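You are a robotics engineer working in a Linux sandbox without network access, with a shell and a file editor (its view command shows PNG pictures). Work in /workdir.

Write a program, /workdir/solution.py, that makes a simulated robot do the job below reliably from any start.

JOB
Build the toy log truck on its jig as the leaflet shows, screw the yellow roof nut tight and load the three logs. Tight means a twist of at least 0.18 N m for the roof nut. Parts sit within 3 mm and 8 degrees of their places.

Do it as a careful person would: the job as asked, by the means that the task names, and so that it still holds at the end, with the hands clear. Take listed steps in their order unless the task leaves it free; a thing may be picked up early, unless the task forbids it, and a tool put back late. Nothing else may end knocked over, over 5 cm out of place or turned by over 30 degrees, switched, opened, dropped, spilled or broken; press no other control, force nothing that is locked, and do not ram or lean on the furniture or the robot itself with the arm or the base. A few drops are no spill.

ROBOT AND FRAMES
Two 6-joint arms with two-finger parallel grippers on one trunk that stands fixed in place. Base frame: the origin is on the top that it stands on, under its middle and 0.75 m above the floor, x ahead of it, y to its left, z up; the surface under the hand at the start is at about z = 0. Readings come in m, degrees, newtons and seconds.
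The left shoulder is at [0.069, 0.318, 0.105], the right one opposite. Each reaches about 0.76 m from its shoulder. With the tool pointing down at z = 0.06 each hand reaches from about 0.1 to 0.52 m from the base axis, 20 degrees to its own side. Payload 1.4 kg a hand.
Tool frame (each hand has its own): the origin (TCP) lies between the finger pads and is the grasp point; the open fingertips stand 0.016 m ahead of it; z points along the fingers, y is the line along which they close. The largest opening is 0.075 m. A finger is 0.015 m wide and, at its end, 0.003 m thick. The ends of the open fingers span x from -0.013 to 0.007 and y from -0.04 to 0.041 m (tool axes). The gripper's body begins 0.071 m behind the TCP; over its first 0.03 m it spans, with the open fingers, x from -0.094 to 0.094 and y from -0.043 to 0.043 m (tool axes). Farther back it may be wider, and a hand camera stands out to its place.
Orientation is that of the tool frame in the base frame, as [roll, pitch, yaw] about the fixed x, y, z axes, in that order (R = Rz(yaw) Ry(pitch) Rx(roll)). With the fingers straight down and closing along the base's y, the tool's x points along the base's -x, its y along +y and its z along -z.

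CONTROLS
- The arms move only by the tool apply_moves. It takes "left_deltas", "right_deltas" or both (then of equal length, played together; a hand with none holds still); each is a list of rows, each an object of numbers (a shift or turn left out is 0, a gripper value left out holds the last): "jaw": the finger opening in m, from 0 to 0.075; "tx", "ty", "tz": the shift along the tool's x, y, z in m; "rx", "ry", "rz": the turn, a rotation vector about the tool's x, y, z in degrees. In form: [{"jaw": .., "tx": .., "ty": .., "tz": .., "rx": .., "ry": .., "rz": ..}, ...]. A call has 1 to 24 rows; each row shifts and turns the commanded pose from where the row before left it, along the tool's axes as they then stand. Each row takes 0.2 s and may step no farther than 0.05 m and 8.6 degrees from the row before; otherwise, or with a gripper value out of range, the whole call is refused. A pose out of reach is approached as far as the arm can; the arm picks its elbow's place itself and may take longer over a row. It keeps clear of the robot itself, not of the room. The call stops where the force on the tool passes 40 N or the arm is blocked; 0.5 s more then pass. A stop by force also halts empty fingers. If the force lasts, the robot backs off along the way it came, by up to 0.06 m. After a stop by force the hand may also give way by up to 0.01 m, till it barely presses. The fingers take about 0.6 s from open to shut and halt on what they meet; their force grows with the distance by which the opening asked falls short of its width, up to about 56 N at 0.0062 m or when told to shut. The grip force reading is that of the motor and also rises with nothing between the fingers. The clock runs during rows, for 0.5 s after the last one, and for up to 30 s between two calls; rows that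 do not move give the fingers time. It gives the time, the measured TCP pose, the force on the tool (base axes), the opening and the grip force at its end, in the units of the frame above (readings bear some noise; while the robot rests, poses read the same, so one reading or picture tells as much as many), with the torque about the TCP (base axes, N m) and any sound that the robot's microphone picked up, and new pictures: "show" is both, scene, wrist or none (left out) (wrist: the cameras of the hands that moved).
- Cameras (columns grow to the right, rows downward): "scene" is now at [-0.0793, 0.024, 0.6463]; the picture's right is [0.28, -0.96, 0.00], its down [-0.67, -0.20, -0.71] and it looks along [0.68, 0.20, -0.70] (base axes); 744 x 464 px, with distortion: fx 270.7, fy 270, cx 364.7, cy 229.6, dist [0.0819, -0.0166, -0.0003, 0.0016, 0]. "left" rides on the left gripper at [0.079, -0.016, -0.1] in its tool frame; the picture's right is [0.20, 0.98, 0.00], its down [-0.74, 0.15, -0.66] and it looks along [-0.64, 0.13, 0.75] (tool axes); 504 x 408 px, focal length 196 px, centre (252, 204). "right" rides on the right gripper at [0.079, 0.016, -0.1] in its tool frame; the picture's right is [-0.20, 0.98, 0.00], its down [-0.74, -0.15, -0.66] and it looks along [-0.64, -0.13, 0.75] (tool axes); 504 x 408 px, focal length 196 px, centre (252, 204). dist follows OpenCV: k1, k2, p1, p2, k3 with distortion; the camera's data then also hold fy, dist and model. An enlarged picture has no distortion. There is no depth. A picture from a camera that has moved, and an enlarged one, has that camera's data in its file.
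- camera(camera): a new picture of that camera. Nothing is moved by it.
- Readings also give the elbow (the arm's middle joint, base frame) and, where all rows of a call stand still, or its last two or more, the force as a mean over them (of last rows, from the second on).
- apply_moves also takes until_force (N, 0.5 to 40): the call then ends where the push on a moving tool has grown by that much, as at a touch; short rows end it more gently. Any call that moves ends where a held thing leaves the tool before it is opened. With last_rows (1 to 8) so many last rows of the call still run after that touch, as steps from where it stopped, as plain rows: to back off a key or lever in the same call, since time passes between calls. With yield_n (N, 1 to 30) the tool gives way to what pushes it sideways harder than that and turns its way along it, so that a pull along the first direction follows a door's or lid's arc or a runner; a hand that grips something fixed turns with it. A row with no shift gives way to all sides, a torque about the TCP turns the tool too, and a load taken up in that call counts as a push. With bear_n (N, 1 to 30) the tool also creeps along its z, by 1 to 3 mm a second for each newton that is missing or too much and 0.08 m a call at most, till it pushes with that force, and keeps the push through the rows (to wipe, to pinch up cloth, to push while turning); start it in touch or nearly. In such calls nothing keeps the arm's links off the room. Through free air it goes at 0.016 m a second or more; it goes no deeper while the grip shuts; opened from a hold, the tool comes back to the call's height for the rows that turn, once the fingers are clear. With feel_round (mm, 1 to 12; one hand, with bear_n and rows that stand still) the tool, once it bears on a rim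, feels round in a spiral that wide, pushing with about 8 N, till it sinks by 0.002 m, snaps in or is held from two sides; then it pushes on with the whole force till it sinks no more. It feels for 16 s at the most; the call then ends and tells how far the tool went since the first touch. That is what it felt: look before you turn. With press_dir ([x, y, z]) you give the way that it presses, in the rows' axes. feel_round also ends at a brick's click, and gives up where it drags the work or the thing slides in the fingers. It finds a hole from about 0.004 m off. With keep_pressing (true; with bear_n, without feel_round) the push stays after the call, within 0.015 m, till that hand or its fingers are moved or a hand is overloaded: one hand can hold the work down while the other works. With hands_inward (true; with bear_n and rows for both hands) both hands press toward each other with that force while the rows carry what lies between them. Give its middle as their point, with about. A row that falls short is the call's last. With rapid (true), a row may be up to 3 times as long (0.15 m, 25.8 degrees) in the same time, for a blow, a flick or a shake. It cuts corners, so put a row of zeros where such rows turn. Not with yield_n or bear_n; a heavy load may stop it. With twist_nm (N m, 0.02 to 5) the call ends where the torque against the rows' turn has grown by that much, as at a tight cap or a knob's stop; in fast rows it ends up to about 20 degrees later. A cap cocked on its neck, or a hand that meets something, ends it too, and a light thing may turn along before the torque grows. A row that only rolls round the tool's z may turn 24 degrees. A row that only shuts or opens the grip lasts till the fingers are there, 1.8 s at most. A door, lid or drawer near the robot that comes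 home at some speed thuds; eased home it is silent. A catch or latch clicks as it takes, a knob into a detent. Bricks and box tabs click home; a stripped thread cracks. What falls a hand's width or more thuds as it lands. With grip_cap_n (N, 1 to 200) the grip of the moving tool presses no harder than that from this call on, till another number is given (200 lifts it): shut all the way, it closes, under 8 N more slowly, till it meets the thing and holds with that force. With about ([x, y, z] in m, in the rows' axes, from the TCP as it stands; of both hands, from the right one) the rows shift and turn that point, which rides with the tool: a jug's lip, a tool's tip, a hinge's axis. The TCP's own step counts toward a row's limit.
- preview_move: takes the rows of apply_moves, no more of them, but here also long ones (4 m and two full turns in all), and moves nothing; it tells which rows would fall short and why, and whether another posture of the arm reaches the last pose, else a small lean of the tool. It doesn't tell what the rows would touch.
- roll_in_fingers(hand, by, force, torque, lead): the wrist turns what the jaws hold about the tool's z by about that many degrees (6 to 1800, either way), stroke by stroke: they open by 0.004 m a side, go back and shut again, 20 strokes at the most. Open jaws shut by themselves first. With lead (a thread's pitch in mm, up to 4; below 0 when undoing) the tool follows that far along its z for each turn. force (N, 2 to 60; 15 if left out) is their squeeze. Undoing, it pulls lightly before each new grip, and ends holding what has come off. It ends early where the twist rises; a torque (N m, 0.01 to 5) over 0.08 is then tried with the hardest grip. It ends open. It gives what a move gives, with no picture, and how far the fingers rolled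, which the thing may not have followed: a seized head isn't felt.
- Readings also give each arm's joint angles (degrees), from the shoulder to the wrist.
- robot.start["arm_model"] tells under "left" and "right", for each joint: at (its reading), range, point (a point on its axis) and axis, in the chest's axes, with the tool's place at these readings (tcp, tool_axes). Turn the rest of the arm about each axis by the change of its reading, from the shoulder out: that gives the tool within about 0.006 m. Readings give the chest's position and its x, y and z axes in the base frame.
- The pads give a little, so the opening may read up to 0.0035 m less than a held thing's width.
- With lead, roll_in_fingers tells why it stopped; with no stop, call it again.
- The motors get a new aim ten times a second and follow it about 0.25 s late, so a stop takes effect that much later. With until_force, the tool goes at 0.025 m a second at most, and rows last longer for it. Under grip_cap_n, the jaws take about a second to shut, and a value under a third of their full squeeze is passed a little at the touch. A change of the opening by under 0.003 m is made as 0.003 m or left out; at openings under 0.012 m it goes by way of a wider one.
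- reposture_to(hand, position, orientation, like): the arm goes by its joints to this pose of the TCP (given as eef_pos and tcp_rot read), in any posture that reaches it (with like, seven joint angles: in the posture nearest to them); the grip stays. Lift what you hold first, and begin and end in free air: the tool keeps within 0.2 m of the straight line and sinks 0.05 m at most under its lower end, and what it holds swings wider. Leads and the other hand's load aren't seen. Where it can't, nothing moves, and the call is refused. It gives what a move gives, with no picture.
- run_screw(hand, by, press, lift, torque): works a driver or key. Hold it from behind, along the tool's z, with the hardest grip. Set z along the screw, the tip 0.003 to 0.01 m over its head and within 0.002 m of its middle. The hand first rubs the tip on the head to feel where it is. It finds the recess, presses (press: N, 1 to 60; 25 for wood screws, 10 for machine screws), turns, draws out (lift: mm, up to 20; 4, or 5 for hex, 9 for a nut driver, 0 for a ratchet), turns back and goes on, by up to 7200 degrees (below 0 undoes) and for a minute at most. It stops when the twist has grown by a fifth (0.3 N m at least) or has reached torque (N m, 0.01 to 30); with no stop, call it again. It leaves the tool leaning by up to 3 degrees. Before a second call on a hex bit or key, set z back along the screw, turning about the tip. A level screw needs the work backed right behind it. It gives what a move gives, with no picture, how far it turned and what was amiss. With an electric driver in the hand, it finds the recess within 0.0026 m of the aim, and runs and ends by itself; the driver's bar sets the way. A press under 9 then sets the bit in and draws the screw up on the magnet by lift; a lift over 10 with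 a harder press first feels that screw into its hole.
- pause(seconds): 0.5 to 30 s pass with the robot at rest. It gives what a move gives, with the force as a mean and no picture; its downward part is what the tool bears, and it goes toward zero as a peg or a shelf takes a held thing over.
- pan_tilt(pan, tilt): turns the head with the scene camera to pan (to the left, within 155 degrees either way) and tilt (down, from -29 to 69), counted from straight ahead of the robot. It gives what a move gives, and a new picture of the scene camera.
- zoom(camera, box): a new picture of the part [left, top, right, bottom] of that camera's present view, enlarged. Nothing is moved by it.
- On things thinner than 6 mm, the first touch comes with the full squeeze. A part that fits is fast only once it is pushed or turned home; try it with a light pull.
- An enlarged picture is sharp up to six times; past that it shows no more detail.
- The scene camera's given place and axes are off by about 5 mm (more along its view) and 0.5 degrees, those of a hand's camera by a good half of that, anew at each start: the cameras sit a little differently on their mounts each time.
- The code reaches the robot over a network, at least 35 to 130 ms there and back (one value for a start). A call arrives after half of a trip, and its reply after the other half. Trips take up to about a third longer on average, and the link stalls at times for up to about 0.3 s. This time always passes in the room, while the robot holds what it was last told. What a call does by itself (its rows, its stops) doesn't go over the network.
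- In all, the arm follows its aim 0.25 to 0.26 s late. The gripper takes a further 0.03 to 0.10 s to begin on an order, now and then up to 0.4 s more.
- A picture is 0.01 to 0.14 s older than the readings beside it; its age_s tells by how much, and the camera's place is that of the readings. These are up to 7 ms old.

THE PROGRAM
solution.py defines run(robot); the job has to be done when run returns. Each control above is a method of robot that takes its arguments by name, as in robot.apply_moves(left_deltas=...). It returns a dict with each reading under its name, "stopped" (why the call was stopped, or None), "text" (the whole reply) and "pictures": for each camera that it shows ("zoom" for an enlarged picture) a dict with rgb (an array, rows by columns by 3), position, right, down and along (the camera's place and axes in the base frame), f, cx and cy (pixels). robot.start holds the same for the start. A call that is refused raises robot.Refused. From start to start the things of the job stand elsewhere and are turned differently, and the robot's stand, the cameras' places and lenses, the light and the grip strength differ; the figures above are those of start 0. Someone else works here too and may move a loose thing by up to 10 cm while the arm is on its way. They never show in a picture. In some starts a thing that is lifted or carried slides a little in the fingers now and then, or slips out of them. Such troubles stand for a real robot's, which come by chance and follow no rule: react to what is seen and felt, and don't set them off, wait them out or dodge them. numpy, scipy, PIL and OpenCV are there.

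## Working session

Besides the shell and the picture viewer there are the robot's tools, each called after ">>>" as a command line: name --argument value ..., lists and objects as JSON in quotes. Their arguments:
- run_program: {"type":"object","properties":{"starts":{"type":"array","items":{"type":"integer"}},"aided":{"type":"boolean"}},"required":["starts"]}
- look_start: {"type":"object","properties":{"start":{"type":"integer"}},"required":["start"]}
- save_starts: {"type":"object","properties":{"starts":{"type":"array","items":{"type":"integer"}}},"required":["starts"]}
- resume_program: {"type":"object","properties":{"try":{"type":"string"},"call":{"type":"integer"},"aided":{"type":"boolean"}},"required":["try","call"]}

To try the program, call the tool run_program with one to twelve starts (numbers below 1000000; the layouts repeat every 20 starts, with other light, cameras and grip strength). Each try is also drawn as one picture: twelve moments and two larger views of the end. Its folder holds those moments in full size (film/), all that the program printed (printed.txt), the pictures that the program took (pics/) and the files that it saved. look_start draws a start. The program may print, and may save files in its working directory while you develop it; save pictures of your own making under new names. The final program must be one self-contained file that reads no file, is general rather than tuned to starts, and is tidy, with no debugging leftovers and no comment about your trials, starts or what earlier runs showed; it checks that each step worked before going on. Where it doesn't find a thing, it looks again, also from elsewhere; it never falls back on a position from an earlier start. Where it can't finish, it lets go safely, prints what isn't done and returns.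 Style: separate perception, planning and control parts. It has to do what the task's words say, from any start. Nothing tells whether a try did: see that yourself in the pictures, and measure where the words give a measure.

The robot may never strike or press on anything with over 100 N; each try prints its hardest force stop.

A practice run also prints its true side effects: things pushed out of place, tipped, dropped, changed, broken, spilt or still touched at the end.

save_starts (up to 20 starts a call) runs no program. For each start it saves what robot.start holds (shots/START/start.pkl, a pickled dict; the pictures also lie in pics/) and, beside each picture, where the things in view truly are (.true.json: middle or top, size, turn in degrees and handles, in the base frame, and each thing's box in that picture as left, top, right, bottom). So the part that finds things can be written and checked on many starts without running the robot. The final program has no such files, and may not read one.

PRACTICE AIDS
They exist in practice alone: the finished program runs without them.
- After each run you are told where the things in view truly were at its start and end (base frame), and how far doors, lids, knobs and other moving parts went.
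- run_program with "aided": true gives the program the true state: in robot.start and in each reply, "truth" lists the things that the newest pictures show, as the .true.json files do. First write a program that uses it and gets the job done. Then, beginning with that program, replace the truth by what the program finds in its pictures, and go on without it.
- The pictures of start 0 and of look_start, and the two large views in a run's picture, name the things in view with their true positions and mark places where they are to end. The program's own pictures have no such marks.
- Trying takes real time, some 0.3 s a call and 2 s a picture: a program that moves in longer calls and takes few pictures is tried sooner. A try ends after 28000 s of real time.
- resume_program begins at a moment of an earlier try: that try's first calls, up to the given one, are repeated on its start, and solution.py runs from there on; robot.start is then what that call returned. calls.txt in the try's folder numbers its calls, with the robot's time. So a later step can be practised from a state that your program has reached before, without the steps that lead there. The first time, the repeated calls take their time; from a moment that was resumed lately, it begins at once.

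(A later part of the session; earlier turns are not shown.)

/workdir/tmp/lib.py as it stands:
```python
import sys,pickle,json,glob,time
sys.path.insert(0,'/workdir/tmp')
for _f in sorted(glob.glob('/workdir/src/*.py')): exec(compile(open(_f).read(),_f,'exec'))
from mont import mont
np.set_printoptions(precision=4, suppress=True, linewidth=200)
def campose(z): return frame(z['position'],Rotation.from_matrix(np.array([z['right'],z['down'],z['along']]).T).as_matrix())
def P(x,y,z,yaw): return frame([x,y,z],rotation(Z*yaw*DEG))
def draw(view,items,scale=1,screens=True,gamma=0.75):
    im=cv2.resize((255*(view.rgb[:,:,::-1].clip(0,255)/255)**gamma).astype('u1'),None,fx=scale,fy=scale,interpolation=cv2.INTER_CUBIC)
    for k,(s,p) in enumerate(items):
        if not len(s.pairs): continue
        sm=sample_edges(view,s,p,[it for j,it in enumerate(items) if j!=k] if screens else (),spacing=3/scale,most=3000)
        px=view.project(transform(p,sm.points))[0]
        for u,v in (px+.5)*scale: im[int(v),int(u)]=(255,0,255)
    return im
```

```bash
cd /workdir && sed -n '/=====/,$p' runs/013_start0/log.txt | cut -c1-200 | head -75
```

```text
[  56.5 c31] ===== rear wheel set cpu 36 wall 74
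[  56.5 c31] plan (223,529,61) face 89 lean 0 -> (302,424,62) face 90 lean 0 direct w 15 cost 0.8
[  59.1 c32]     jaw 0.03 0.0302
[  62.7 c33]     move 41 (223,525,103) face 89 lean 0 miss [-0.0, 3.7, -2.3, -0.3, 0.4, 0.9] F [-0.2, 0.5, 1.1] 
[  62.7 c34]   v22 left f196 wheel 0.63/178 d1.1,0.2; wheel 0.63/112 d0.9,0.2; wheel 0.51/40 d0.4,0.1; deck 0.85/240 d0.4,0.1; cab 0.88/82 d0.4,0.1; chass 0.58/59 d0.2,0.0
[  62.7 c35]   v23 left f598 wheel 0.66/391 d0.2,0.1; wheel 0.69/156 d0.2,0.1; deck 0.81/137 d0.1,0.0
[  64.1 c36]     move 1 (223,527,101) face 90 lean 0 miss [0.3, 1.2, 0.1, -0.2, 0.0, -0.1] F [-0.5, -1.1, -0.5] 
[  65.1 c37]     move 1 (223,528,93) face 90 lean 0 miss [0.2, 0.6, -1.3, -0.3, 0.1, -0.2] F [0.1, -0.8, 0.1] guarded
[  66.3 c38]     move 1 (222,528,83) face 90 lean 0 miss [0.4, -0.1, -0.3, -0.4, 0.2, -0.3] F [1.1, 0.0, 1.5] guarded
[  67.3 c39]     move 1 (223,528,74) face 90 lean 1 miss [0.4, 0.2, -0.4, -0.5, 0.2, -0.3] F [0.0, 0.8, 0.9] guarded
[  67.3 c40]   v24 left f196 wheel 0.63/206 d0.4,0.1; wheel 0.62/119 d0.4,0.1; wheel 0.62/34 d0.2,0.0; deck 0.84/241 d0.1,0.1; roof 0.81/97 d0.2,0.1; cab 0.96/19 d0.1,0.0
[  67.3 c41]   v25 left f477 wheel 0.70/391 d0.1,0.0; wheel 0.71/212 d0.2,0.1; deck 0.81/196 d0.1,0.0
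[  68.9 c42]     move 1 (223,529,68) face 90 lean 0 miss [-0.1, -0.8, -0.8, -0.4, 0.3, -0.3] F [0.6, -0.3, 2.2] guarded
[  69.9 c43]     move 1 (222,528,62) face 90 lean 0 miss [0.7, -0.0, -0.6, -0.3, 0.3, -0.3] F [-0.4, 0.5, 0.4] guarded
[  69.9 c44]   v26 left f196 wheel 0.67/215 d0.3,0.1; wheel 0.61/123 d0.2,0.0; wheel 0.63/22 d0.2,0.1; deck 0.83/227 d0.0,0.0; roof 0.79/92 d0.1,0.1; cab 0.90/10 d0.0,0.0
[  69.9 c45]   v27 left f435 wheel 0.69/388 d0.1,0.0; wheel 0.68/225 d0.1,0.0; deck 0.80/223 d0.1,0.0
[  71.3 c46]     move 1 (222,528,62) face 90 lean 0 miss [0.5, 0.3, -0.4, -0.2, 0.2, -0.3] F [-0.2, -1.0, -0.1] 
[  72.3 c47]     jaw 0 0.0139
[  73.6 c48]     move 2 (222,527,101) face 90 lean 0 miss [-0.1, 0.9, 0.7, -0.0, -0.2, -0.3] F [-0.6, 0.4, -0.3] 
[  73.6 c49]   v28 left f196 wheel 0.66/204 d0.5,0.4; wheel 0.64/92 d1.3,0.2; wheel 0.62/48 d0.3,0.0; deck 0.82/235 d0.8,0.1; roof 0.75/96 d0.3,0.2; cab 0.87/49 d0.1,0.0
[  73.6 c49] taken [-0.6, 0.1, 0.2, 0.1, 0.0, 0.1]
[  76.3 c50]     move 28 (304,425,86) face 90 lean 0 miss [-1.6, -2.2, -2.6, -0.3, 0.4, -0.2] F [0.4, 1.5, 0.5] 
[  76.3 c51]   v29 left f196 wheel 0.66/205 d0.1,0.2; chass 0.68/253 d2.0,0.4; roof  0.93/35 d0.6,0.1; hood 0.56/199 d0.2,0.6; wheel 0.85/14 d0.4,0.1; cab 0.85/122 d0.3,0.0
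[  76.3 c52]   v30 left f685 wheel 0.70/356 d0.0,0.4; chass 0.66/316 d0.2,0.1; deck 0.84/192 d0.0,0.0
[  76.3 c53]   v31 scene f1626 chass 0.67/296 d0.1,0.0; wheel 0.65/295 d0.1,0.1; hood 0.56/185 d0.2,0.2
[  76.3 c53]   seat h 21.0 [-3.3, 0.6, 24.3, 0.2, -0.0, 0.4] in hand [-0.7, 0.1, 0.3, -0.2, 0.0, 0.0]
[  76.3 c53] gate 0.011
[  78.5 c54]     move 1 (302,422,77) face 90 lean 0 miss [-0.1, 0.6, 0.0, 0.0, -0.1, -0.0] F [-0.7, 0.8, 0.1] 
[  78.5 c55]   v32 left f196 wheel 0.66/198 d0.0,0.1; chass 0.73/224 d0.3,0.1; roof  0.93/36 d0.1,0.7; wheel 0.70/14 d0.3,0.1; hood 0.58/191 d0.2,0.1; cab 0.85/125 d0.1,0.0
[  78.5 c56]   v33 left f687 wheel 0.69/355 d0.0,0.1; chass 0.63/244 d0.1,0.0; deck 0.85/194 d0.0,0.0
[  78.5 c57]   v34 scene f1626 chass 0.71/275 d0.1,0.0; wheel 0.65/277 d0.0,0.1; hood 0.58/157 d0.1,0.1
[  78.5 c57]   seat h 14.5 [1.1, -0.9, 14.5, -0.1, -0.0, 0.1] in hand [-0.7, 0.1, 0.3, -0.2, -0.0, 0.0]
[  80.5 c58]     move 1 (302,423,76) face 90 lean 0 miss [0.5, -0.6, 1.2, 0.0, -0.4, -0.1] F [-0.5, -0.8, 0.1] 
[  81.5 c59]     move 1 (303,422,77) face 90 lean 0 miss [-0.4, 0.2, 0.5, 0.0, -0.3, 0.0] F [0.5, 0.7, -0.1] 
[  81.5 c60]   v35 left f196 wheel 0.65/198 d0.0,0.0; chass 0.72/222 d0.3,0.1; roof  0.93/36 d0.1,0.2; wheel 0.71/15 d0.2,0.0; hood 0.56/189 d0.2,0.1; cab 0.86/126 d0.2,0.0
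[  81.5 c61]   v36 left f685 wheel 0.70/358 d0.0,0.2; chass 0.65/245 d0.1,0.0; deck 0.86/193 d0.0,0.0
[  81.5 c62]   v37 scene f1626 chass 0.72/274 d0.1,0.0; wheel 0.65/277 d0.0,0.0; hood 0.58/157 d0.1,0.1
[  81.5 c62]   seat h 14.5 [0.8, -0.4, 13.8, -0.3, 0.0, -0.1] in hand [-0.8, 0.1, 0.3, -0.2, 0.0, 0.0]
[  83.4 c63]     move 1 (302,423,73) face 90 lean 0 miss [0.1, -0.1, 0.1, -0.1, -0.3, 0.0] F [1.8, 1.3, -0.2] guarded
[  84.4 c64]     move 1 (303,423,70) face 90 lean 0 miss [-0.2, -0.1, 0.3, 0.1, 0.1, 0.0] F [1.0, 0.5, 0.5] guarded
[  85.4 c65]     move 1 (304,423,68) face 90 lean 1 miss [-1.2, -0.7, -0.2, -0.2, 0.3, 0.0] F [0.6, 1.1, 0.7] guarded
[  85.4 c66]   v38 left f196 wheel 0.70/202 d0.4,0.5; chass 0.70/187 d0.6,0.1; roof  0.92/39 d0.1,0.1; wheel 0.68/13 d0.5,0.1; hood 0.57/183 d0.4,0.1; cab 0.86/128 d0.3,0.0
[  85.4 c67]   v39 left f685 wheel 0.66/341 d0.2,0.3; chass 0.67/235 d0.1,0.0; deck 0.86/168 d0.1,0.0
[  85.4 c68]   v40 scene f1627 chass 0.68/276 d0.1,0.0; wheel 0.61/250 d0.1,0.2; roof  0.85/31 d0.0,0.8
[  85.4 c68]   seat h 5.0 [0.1, 1.0, 5.7, 0.5, 0.0, -0.2] in hand [-1.0, 0.1, 0.2, -0.1, 0.0, 0.0]
[  87.3 c69]     move 1 (303,423,66) face 90 lean 1 miss [-1.0, -0.8, -1.0, -0.4, 0.4, 0.1] F [0.8, 1.1, 1.6] guarded
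[  88.3 c70]     move 1 (303,422,63) face 89 lean 1 miss [-0.7, -0.2, -0.5, -0.3, 0.3, 0.2] F [-0.3, 0.6, 0.4] guarded
[  89.4 c71]     move 1 (303,423,62) face 90 lean 1 miss [-0.5, -0.6, -2.6, -0.3, 0.3, 0.1] F [1.4, 0.5, 2.1] guarded
[  90.4 c72]     move 1 (303,422,62) face 89 lean 1 miss [0.1, 0.7, -0.1, 0.0, -0.0, 0.1] F [-0.8, 0.2, -1.6] guarded
[  91.4 c73]     jaw 0.021 0.0209
[  92.6 c74]     move 4 (303,422,97) face 89 lean 1 miss [-0.3, 0.4, 0.3, 0.1, 0.1, 0.0] F [-0.6, -0.9, -2.3] 
[  92.6 c75]   v41 left f196 wheel 0.64/160 d1.1,0.2; chass 0.67/286 d0.3,0.1; roof  0.92/33 d0.2,0.1; hood 0.59/202 d0.7,0.2; wheel 0.53/41 d0.3,0.1
[  92.6 c76]   v42 left f564 wheel 0.62/329 d0.2,0.9; chass 0.70/304 d0.1,0.0; hood 0.47/79 d0.0,0.0; deck 0.84/134 d0.1,0.0
[  92.6 c77]   v43 scene f1604 chass 0.68/298 d0.0,0.0; wheel 0.74/283 d0.1,0.1; roof  0.85/46 d0.0,0.3; hood 0.57/208 d0.0,0.1
[  92.6 c77] CHECK rear wheel set True [0.1, -0.1, 0.0, 0.0, -0.0, 0.2]
[  92.6 c77] ===== middle wheel set cpu 42 wall 122
[  92.6 c77] plan (224,609,61) face 90 lean 10 -> (302,363,62) face 90 lean 0 direct w 15 cost 0.8
[  95.7 c78]     jaw 0.03 0.0299
[  98.1 c79]     move 33 (225,606,101) face 89 lean 10 miss [-0.7, 2.7, -0.4, 0.1, 0.3, 0.3] F [-0.5, -0.8, 0.3] 
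[  98.1 c80]   v44 left f196 wheel 0.60/185 d2.2,0.3; wheel 0.65/116 d0.6,0.1; deck 0.90/205 d0.7,0.1; roof 0.69/105 d0.1,0.1; mat 0.36/50 d0.0,0.0
[  98.1 c81]   v45 left f575 wheel 0.66/392 d0.3,0.1; wheel 0.67/216 d0.2,0.1; deck 0.89/174 d0.2,0.1
[  99.6 c82]     move 1 (223,607,100) face 90 lean 10 miss [1.0, 1.3, 0.7, 0.0, -0.3, -0.0] F [-1.1, -3.5, -1.1] 
[ 100.6 c83]     move 1 (223,609,91) face 90 lean 10 miss [0.7, -0.2, -0.7, -0.2, -0.2, -0.0] F [-0.1, -0.1, 0.8] guarded
[ 101.6 c84]     move 1 (224,608,83) face 90 lean 10 miss [0.3, 0.3, -1.0, -0.2, 0.0, 0.0] F [0.0, 0.0, 1.7] guarded
[ 102.6 c85]     move 1 (223,609,73) face 90 lean 10 miss [0.4, -0.4, -0.7, -0.1, 0.0, 0.0] F [1.1, 0.2, 0.8] guarded
[ 102.6 c86]   v46 left f196 wheel 0.63/208 d0.9,0.1; wheel 0.63/125 d0.1,0.0; deck 0.84/210 d0.2,0.0; roof 0.76/81 d0.2,0.1; mat 0.41/32 d0.1,0.0
[ 102.6 c87]   v47 left f473 wheel 0.65/390 d0.2,0.0; wheel 0.70/256 d0.1,0.0; deck 0.81/186 d0.0,0.0; mat 0.47/13 d0.0,0.0
[ 104.1 c88]     move 1 (225,609,67) face 89 lean 10 miss [-0.7, -0.5, 0.0, 0.1, -0.3, 0.1] F [-3.7, -5.0, -2.3] guarded
[ 105.1 c89]     move 1 (224,610,62) face 90 lean 10 miss [-0.3, -1.4, -1.0, -0.2, 0.0, -0.0] F [1.2, 0.2, 0.5] guarded
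[ 105.1 c90]   v48 left f196 wheel 0.66/219 d0.5,0.1; wheel 0.62/123 d0.1,0.0; deck 0.83/204 d0.2,0.0; roof 0.74/70 d0.1,0.0; mat 0.37/29 d0.0,0.0
[ 105.1 c91]   v49 left f434 wheel 0.68/386 d0.1,0.0; wheel 0.70/252 d0.1,0.0; deck 0.83/183 d0.1,0.0; mat 0.57/21 d0.0,0.0
[ 106.6 c92]     jaw 0 0.0139
[ 107.8 c93]     move 2 (224,610,101) face 90 lean 10 miss [0.1, -0.0, 0.6, 0.3, -0.3, -0.0] F [0.1, -0.8, -1.6] 
[ 107.8 c94]   v50 left f196 wheel 0.67/207 d0.1,0.1; wheel 0.60/93 d1.9,0.3; deck 0.91/174 d0.2,0.0; roof 0.77/100 d0.1,0.1; mat 0.46/51 d0.0,0.0
[ 107.8 c94] taken [0.1, 0.0, 0.6, 0.0, -0.0, 0.0]
```

```bash
cd /workdir && grep -E "=====|plan|taken|gate|seat|CHECK|MISHAP|SOUND" runs/013_start0/log.txt | cut -c1-150 | tail -52; tail -8 runs/013_start0/log.txt | cut -c1-200
```

```text
[ 208.3 c206]   seat h 94.5 [1.1, -0.5, 94.9, -0.0, 0.0, 0.0] in hand [-1.7, -0.0, 1.2, 0.0, 0.0, -0.1]
[ 209.9 c210]   seat h 94.5 [1.0, -0.6, 94.9, -0.0, 0.0, 0.0] in hand [-1.7, -0.0, 1.2, 0.0, 0.0, -0.1]
[ 213.5 c216]   seat h 85.0 [0.5, -0.9, 85.1, 0.1, 0.2, 0.0] in hand [-1.7, -0.0, 1.2, 0.0, 0.0, -0.1]
[ 217.2 c222]   seat h 60.1 [0.4, -0.9, 61.1, -0.1, 0.1, 0.2] in hand [-1.7, -0.0, 1.2, 0.0, 0.0, -0.1]
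[ 221.2 c228]   seat h 36.1 [0.3, -0.9, 38.2, -0.0, 0.2, 0.2] in hand [-1.7, -0.0, 1.2, 0.0, 0.0, -0.1]
[ 221.2 c228] gate 0.03
[ 224.1 c233]   seat h 33.5 [0.3, -0.6, 34.0, -0.1, 0.1, -0.1] in hand [-1.7, -0.0, 1.2, 0.0, 0.0, -0.1]
[ 227.9 c239]   seat h 24.0 [0.2, -0.3, 27.0, 0.2, -0.4, -0.1] in hand [-1.5, -0.0, 1.0, 0.1, 0.6, -0.1]
[ 231.0 c244]   seat h 33.5 [0.3, -0.6, 34.2, 0.1, 0.3, 0.0] in hand [-1.5, -0.1, 1.0, 0.1, 0.6, -0.1]
[ 234.8 c250]   seat h 24.0 [0.2, -0.5, 27.7, 0.2, 0.1, -0.0] in hand [-1.4, -0.1, 1.0, 0.1, 0.7, -0.1]
[ 238.6 c256]   seat h 33.5 [0.4, -0.2, 33.4, 0.1, 0.0, 0.1] in hand [-1.4, -0.1, 1.0, 0.1, 0.7, -0.1]
[ 240.3 c260]   seat h 33.5 [0.4, -0.2, 33.4, 0.1, 0.0, 0.1] in hand [-1.4, -0.1, 1.0, 0.1, 0.7, -0.1]
[ 242.0 c264]   seat h 33.5 [0.4, -0.2, 33.4, 0.1, 0.0, 0.1] in hand [-1.4, -0.1, 1.0, 0.1, 0.8, -0.1]
[ 243.7 c268]   seat h 33.5 [0.4, -0.2, 33.4, 0.0, 0.0, 0.1] in hand [-1.4, -0.1, 1.0, 0.1, 0.8, -0.1]
[ 247.4 c274]   seat h 24.0 [0.3, 0.6, 27.8, 0.3, 0.1, -0.1] in hand [-1.4, -0.1, 1.0, 0.1, 0.8, -0.1]
[ 252.4 c281]   seat h 33.5 [0.4, -0.6, 33.9, -0.0, 0.1, -0.2] in hand [-1.4, -0.1, 1.0, 0.1, 0.8, -0.1]
[ 256.2 c287]   seat h 33.5 [0.4, -0.8, 33.1, 0.2, 0.1, 0.1] in hand [-1.4, -0.1, 1.0, 0.1, 0.8, -0.1]
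[ 260.0 c293]   seat h 33.5 [0.4, -0.7, 33.2, 0.2, -0.2, -0.1] in hand [-1.4, -0.1, 1.0, 0.1, 0.8, -0.1]
[ 263.8 c299]   seat h 33.5 [0.4, -0.7, 33.3, 0.2, -0.2, -0.0] in hand [-1.4, -0.1, 1.0, 0.1, 0.8, -0.1]
[ 267.6 c305]   seat h 24.0 [-0.1, -0.8, 24.6, 0.4, -0.2, 0.2] in hand [-1.4, -0.1, 1.0, 0.1, 0.9, -0.1]
[ 271.4 c311]   seat h 3.0 [0.5, -0.7, 4.9, 0.2, 0.1, 0.2] in hand [-1.4, -0.1, 1.0, 0.1, 0.9, -0.1]
[ 279.0 c320] CHECK deck True [0.3, -0.3, -0.0, 0.0, -0.0, 0.3]
[ 279.0 c320] ===== hood cpu 72 wall 424
[ 279.0 c320] plan (448,393,34) face -44 lean 3 -> (338,229,83) face 89 lean 3 direct w 46 cost 0.3
[ 298.6 c338] taken [-0.0, 0.0, 1.0, -0.4, 0.6, -0.0]
[ 305.6 c342]   seat h 24.0 [-3.5, 0.6, 23.4, -0.5, 1.1, 0.0] in hand [-0.0, 0.2, 0.9, -0.9, 0.4, -0.2]
[ 305.6 c342] gate 0.014
[ 309.8 c348]   seat h 17.5 [-0.0, -0.7, 16.5, -0.4, 0.1, -0.0] in hand [0.0, 0.3, 0.8, -1.1, 0.4, -0.2]
[ 313.5 c354]   seat h 8.0 [0.3, 0.2, 12.2, -0.1, -0.1, -0.1] in hand [0.0, 0.3, 0.8, -1.2, 0.3, -0.2]
[ 317.5 c360]   seat h 17.5 [1.1, -0.1, 17.6, 0.5, 0.1, 0.2] in hand [0.0, 0.3, 0.7, -1.2, 0.3, -0.3]
[ 321.2 c366]   seat h 17.5 [1.3, -1.9, 18.0, -0.1, 0.0, -0.3] in hand [0.0, 0.3, 0.7, -1.3, 0.3, -0.3]
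[ 324.0 c371]   seat h 17.5 [1.4, -0.4, 17.2, 0.1, -0.0, 0.1] in hand [0.0, 0.4, 0.7, -1.3, 0.2, -0.3]
[ 325.6 c375]   seat h 17.5 [0.9, -0.9, 17.8, -0.3, -0.1, -0.1] in hand [0.0, 0.4, 0.7, -1.3, 0.2, -0.3]
[ 329.5 c381]   seat h 8.0 [0.3, 1.6, 11.7, 0.2, 0.2, 0.1] in hand [0.0, 0.4, 0.7, -1.3, 0.2, -0.3]
[ 334.2 c388]   seat h 17.5 [0.6, 1.4, 17.6, 0.2, 0.1, 0.1] in hand [0.0, 0.4, 0.7, -1.3, 0.2, -0.3]
[ 338.1 c394]   seat h 8.0 [0.9, 0.5, 13.0, 0.4, 0.0, -0.1] in hand [0.0, 0.4, 0.7, -1.3, 0.2, -0.3]
[ 343.0 c401]   seat h 17.5 [1.2, -0.5, 19.0, 0.2, -0.1, -0.2] in hand [-0.0, 0.4, 0.8, -1.4, 0.2, -0.3]
[ 345.7 c406]   seat h 17.5 [-0.3, -2.3, 17.1, -0.3, -0.0, -0.1] in hand [-0.0, 0.4, 0.8, -1.4, 0.2, -0.3]
[ 347.5 c410]   seat h 17.5 [-0.3, -2.2, 17.4, -0.2, -0.1, 0.0] in hand [-0.0, 0.4, 0.8, -1.4, 0.1, -0.3]
[ 349.1 c414]   seat h 17.5 [-0.3, -2.2, 17.3, -0.3, -0.1, -0.1] in hand [-0.0, 0.4, 0.8, -1.4, 0.1, -0.3]
[ 353.0 c420]   seat h 8.0 [0.0, 0.3, 11.6, 0.4, -0.0, -0.0] in hand [-0.0, 0.4, 0.8, -1.4, 0.1, -0.3]
[ 355.9 c425]   seat h 17.5 [1.3, 0.5, 18.8, 0.6, -0.1, 0.1] in hand [-0.0, 0.4, 0.8, -1.4, 0.1, -0.3]
[ 360.7 c432]   seat h 8.0 [2.6, 0.9, 13.7, 0.1, -0.2, -0.2] in hand [-0.0, 0.4, 0.8, -1.4, 0.1, -0.3]
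[ 365.6 c439]   seat h 17.5 [0.4, 0.5, 17.3, -0.2, -0.1, -0.2] in hand [-0.0, 0.4, 0.8, -1.4, 0.1, -0.3]
[ 367.3 c443]   seat h 17.5 [-0.7, -0.2, 18.0, 0.1, 0.0, -0.2] in hand [-0.0, 0.4, 0.8, -1.4, 0.1, -0.3]
[ 369.2 c447]   seat h 17.5 [-0.5, 0.7, 17.8, -0.0, 0.1, -0.1] in hand [-0.0, 0.4, 0.8, -1.4, 0.1, -0.3]
[ 370.9 c451]   seat h 17.5 [-0.2, 0.5, 17.9, -0.1, -0.2, -0.3] in hand [-0.1, 0.4, 0.8, -1.4, 0.1, -0.3]
[ 374.5 c457]   seat h 8.0 [-0.6, 1.0, 9.7, 0.1, -0.1, 0.0] in hand [-0.1, 0.4, 0.8, -1.4, 0.1, -0.3]
[ 376.4 c461]   seat h 3.0 [-0.1, 0.7, 3.9, 0.1, -0.1, 0.2] in hand [-0.1, 0.4, 0.8, -1.4, 0.1, -0.3]
[ 383.6 c470] CHECK hood True [0.0, 0.3, -0.0, 0.0, -0.0, 0.4]
[ 383.6 c470] ===== cab cpu 88 wall 623
[ 383.6 c470] plan (480,617,61) face 61 lean 24 -> (335,287,109) face -1 lean 24 direct w 54 cost 0.3
[ 383.6 c467]     move 4 (339,229,119) face 90 lean 4 miss [-0.8, 0.2, -0.0, 0.1, 0.0, -0.1] F [0.8, 0.9, -1.5] 
[ 383.6 c468]   v240 left f196 chass 0.63/39 d1.2,0.1; wheel 0.60/90 d0.9,0.4; wheel 0.44/44 d0.5,0.2; hood 0.52/169 d0.6,0.5; wheel 0.40/28 d0.4,0.1; deck 0.83/148 d0.3,0.2
[ 383.6 c469]   v241 left f656 wheel 0.66/220 d0.2,0.1; hood 0.51/400 d0.2,0.5; deck 0.76/320 d0.2,0.1; wheel 0.54/16 d0.1,0.0
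[ 383.6 c470]   v242 scene f1624 chass 0.46/38 d0.2,0.1; wheel 0.63/198 d0.4,0.1; wheel 0.69/211 d0.1,0.0; wheel 0.59/98 d0.0,0.0; deck 0.80/275 d0.1,0.1; hood 0.53/256 d0.1,0.4
[ 383.6 c470] CHECK hood True [0.0, 0.3, -0.0, 0.0, -0.0, 0.4]
[ 383.6 c470] ===== cab cpu 88 wall 623
[ 383.6 c470] plan (480,617,61) face 61 lean 24 -> (335,287,109) face -1 lean 24 direct w 54 cost 0.3
[ 386.0 c471]     jaw 0.069 0.0685
```

```bash
cd /workdir && grep -E "move|seat" runs/013_start0/log.txt | awk '{c=$3; sub(/c/,"",c); sub(/]/,"",c); if (c+0>=233 && c+0<=250 || c+0>=299 && c+0<=320 || c+0>=348 && c+0<=356 || c+0>=451) print}' | cut -c1-160; python tmp/show.py 013 3 0.9 $(grep -E "c(237|238|239|352|353|354)\]   v" runs/013_start0/log.txt | awk '{sub(/v/,"",$4); print $4}')
```

```text
[ 224.1 c233]   seat h 33.5 [0.3, -0.6, 34.0, -0.1, 0.1, -0.1] in hand [-1.7, -0.0, 1.2, 0.0, 0.0, -0.1]
[ 225.9 c234]     move 1 (340,325,94) face 89 lean 12 miss [0.1, -0.7, 0.4, -0.2, 0.1, 0.1] F [2.0, 0.1, -0.9] guarded
[ 226.9 c235]     move 1 (341,325,91) face 89 lean 12 miss [-0.3, -0.3, -0.2, -0.2, 0.2, 0.1] F [1.2, 0.6, 0.2] guarded
[ 227.9 c236]     move 1 (341,325,91) face 89 lean 12 miss [-0.2, -0.5, -2.9, -0.2, 0.2, 0.2] F [2.8, 0.5, 1.6] guarded
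[ 227.9 c239]   seat h 24.0 [0.2, -0.3, 27.0, 0.2, -0.4, -0.1] in hand [-1.5, -0.0, 1.0, 0.1, 0.6, -0.1]
[ 229.9 c240]     move 1 (340,325,96) face 89 lean 12 miss [-0.1, -0.5, 1.2, 0.0, -0.2, -0.1] F [-1.0, 1.0, -3.0] 
[ 231.0 c241]     move 1 (340,324,98) face 89 lean 13 miss [0.0, 0.1, -0.4, -0.3, 0.1, 0.1] F [-1.6, 0.8, -2.7] 
[ 231.0 c244]   seat h 33.5 [0.3, -0.6, 34.2, 0.1, 0.3, 0.0] in hand [-1.5, -0.1, 1.0, 0.1, 0.6, -0.1]
[ 232.8 c245]     move 1 (340,325,95) face 90 lean 13 miss [-0.1, -0.6, -0.9, -0.3, 0.1, -0.1] F [1.7, 0.0, -0.5] guarded
[ 233.8 c246]     move 1 (340,325,92) face 90 lean 13 miss [-0.2, -0.2, -1.2, -0.3, 0.0, -0.1] F [0.7, -0.1, 0.0] guarded
[ 234.8 c247]     move 1 (341,325,91) face 90 lean 13 miss [-0.3, -0.6, -3.5, -0.2, 0.1, -0.1] F [1.4, 1.7, 2.1] guarded
[ 234.8 c250]   seat h 24.0 [0.2, -0.5, 27.7, 0.2, 0.1, -0.0] in hand [-1.4, -0.1, 1.0, 0.1, 0.7, -0.1]
[ 263.8 c299]   seat h 33.5 [0.4, -0.7, 33.3, 0.2, -0.2, -0.0] in hand [-1.4, -0.1, 1.0, 0.1, 0.8, -0.1]
[ 265.5 c300]     move 1 (340,325,94) face 90 lean 13 miss [-0.9, -0.1, 0.3, 0.1, 0.3, -0.1] F [1.4, -0.9, -1.1] guarded
[ 266.5 c301]     move 1 (340,325,91) face 90 lean 13 miss [-0.5, 0.5, -0.3, 0.1, 0.3, -0.1] F [0.9, 0.4, -0.8] guarded
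[ 267.6 c302]     move 1 (339,325,88) face 90 lean 13 miss [-0.4, 0.6, -0.5, 0.1, 0.4, -0.2] F [1.5, 0.8, 0.0] guarded
[ 267.6 c305]   seat h 24.0 [-0.1, -0.8, 24.6, 0.4, -0.2, 0.2] in hand [-1.4, -0.1, 1.0, 0.1, 0.9, -0.1]
[ 269.3 c306]     move 1 (340,324,82) face 90 lean 13 miss [0.3, -0.1, -1.3, -0.2, 0.5, -0.1] F [-0.9, 1.6, -1.3] guarded
[ 270.4 c307]     move 1 (339,324,76) face 90 lean 13 miss [0.7, -0.0, -2.1, -0.2, 0.4, -0.1] F [0.9, 1.2, -0.8] guarded
[ 271.4 c308]     move 1 (339,324,68) face 90 lean 13 miss [0.8, 0.5, -1.5, -0.1, 0.2, -0.2] F [0.5, 1.0, 0.0] guarded
[ 271.4 c311]   seat h 3.0 [0.5, -0.7, 4.9, 0.2, 0.1, 0.2] in hand [-1.4, -0.1, 1.0, 0.1, 0.9, -0.1]
[ 273.5 c312]     move 1 (339,325,67) face 90 lean 13 miss [0.1, -0.5, -1.4, -0.2, 0.3, -0.3] F [0.4, 1.8, 0.2] guarded
[ 274.5 c313]     move 1 (340,325,65) face 90 lean 13 miss [-0.4, -0.5, -2.1, -0.1, 0.3, -0.1] F [0.4, 0.4, 0.3] guarded
[ 275.5 c314]     move 1 (340,325,63) face 90 lean 13 miss [-0.3, -0.8, -2.6, -0.2, 0.3, -0.1] F [0.3, -0.5, 0.6] guarded
[ 276.5 c315]     move 1 (340,326,64) face 90 lean 13 miss [0.2, -0.6, -0.6, 0.0, 0.4, -0.1] F [7.5, 1.4, 0.5] guarded
[ 279.0 c317]     move 4 (335,321,101) face 89 lean 13 miss [3.1, 2.6, -2.6, 0.2, -0.1, 0.2] F [-0.1, 0.0, -1.8] 
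[ 309.8 c348]   seat h 17.5 [-0.0, -0.7, 16.5, -0.4, 0.1, -0.0] in hand [0.0, 0.3, 0.8, -1.1, 0.4, -0.2]
[ 311.5 c349]     move 1 (337,230,97) face 89 lean 4 miss [0.1, -0.9, 0.1, -0.1, -0.3, 0.0] F [1.7, 1.1, 0.2] guarded
[ 312.5 c350]     move 1 (338,229,95) face 89 lean 4 miss [-1.1, -0.2, -0.3, -0.1, 0.1, -0.1] F [4.7, -0.1, 2.8] guarded
[ 313.5 c351]     move 1 (338,229,95) face 89 lean 4 miss [-1.2, -0.2, -2.8, -0.1, 0.1, -0.1] F [3.2, 0.2, 3.3] guarded
[ 313.5 c354]   seat h 8.0 [0.3, 0.2, 12.2, -0.1, -0.1, -0.1] in hand [0.0, 0.3, 0.8, -1.2, 0.3, -0.2]
[ 315.4 c355]     move 1 (337,229,99) face 89 lean 4 miss [0.9, -0.3, 1.9, -0.0, -0.3, -0.1] F [1.6, 0.5, -1.0] 
[ 316.4 c356]     move 1 (337,229,99) face 89 lean 4 miss [0.7, 0.0, 1.9, 0.0, -0.4, 0.1] F [0.7, 0.3, -1.9] 
[ 370.9 c451]   seat h 17.5 [-0.2, 0.5, 17.9, -0.1, -0.2, -0.3] in hand [-0.1, 0.4, 0.8, -1.4, 0.1, -0.3]
[ 372.5 c452]     move 1 (340,230,98) face 89 lean 4 miss [-1.0, -0.0, -0.7, -0.1, 0.1, -0.1] F [0.4, 0.2, 0.5] guarded
[ 373.5 c453]     move 1 (339,230,94) face 89 lean 4 miss [-0.6, -0.0, 0.1, 0.2, 0.2, 0.0] F [-0.1, -0.7, 0.3] guarded
[ 374.5 c454]     move 1 (339,230,92) face 89 lean 4 miss [-0.5, 0.6, -1.0, 0.1, 0.1, 0.0] F [0.0, 0.2, 0.3] guarded
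[ 374.5 c457]   seat h 8.0 [-0.6, 1.0, 9.7, 0.1, -0.1, 0.0] in hand [-0.1, 0.4, 0.8, -1.4, 0.1, -0.3]
[ 376.4 c458]     move 1 (338,229,87) face 89 lean 4 miss [-0.8, -0.1, -1.0, 0.0, 0.1, -0.1] F [0.7, 0.2, 0.9] guarded
[ 376.4 c461]   seat h 3.0 [-0.1, 0.7, 3.9, 0.1, -0.1, 0.2] in hand [-0.1, 0.4, 0.8, -1.4, 0.1, -0.3]
[ 378.3 c462]     move 1 (339,230,87) face 89 lean 4 miss [-1.0, -0.8, -2.3, 0.0, 0.1, -0.2] F [0.3, 1.1, 0.1] guarded
[ 379.3 c463]     move 1 (338,230,83) face 89 lean 4 miss [-0.9, -0.7, -1.2, -0.1, 0.2, -0.3] F [0.1, 1.7, 0.8] guarded
[ 380.4 c464]     move 1 (339,230,83) face 89 lean 4 miss [-1.0, -0.7, -2.9, -0.1, 0.2, -0.3] F [0.9, 2.4, 2.8] guarded
[ 381.4 c465]     move 1 (339,230,84) face 89 lean 4 miss [0.0, -0.5, -1.0, 0.0, -0.1, 0.0] F [-2.0, 1.5, -1.5] guarded
[ 383.6 c467]     move 4 (339,229,119) face 90 lean 4 miss [-0.8, 0.2, -0.0, 0.1, 0.0, -0.1] F [0.8, 0.9, -1.5] 
```

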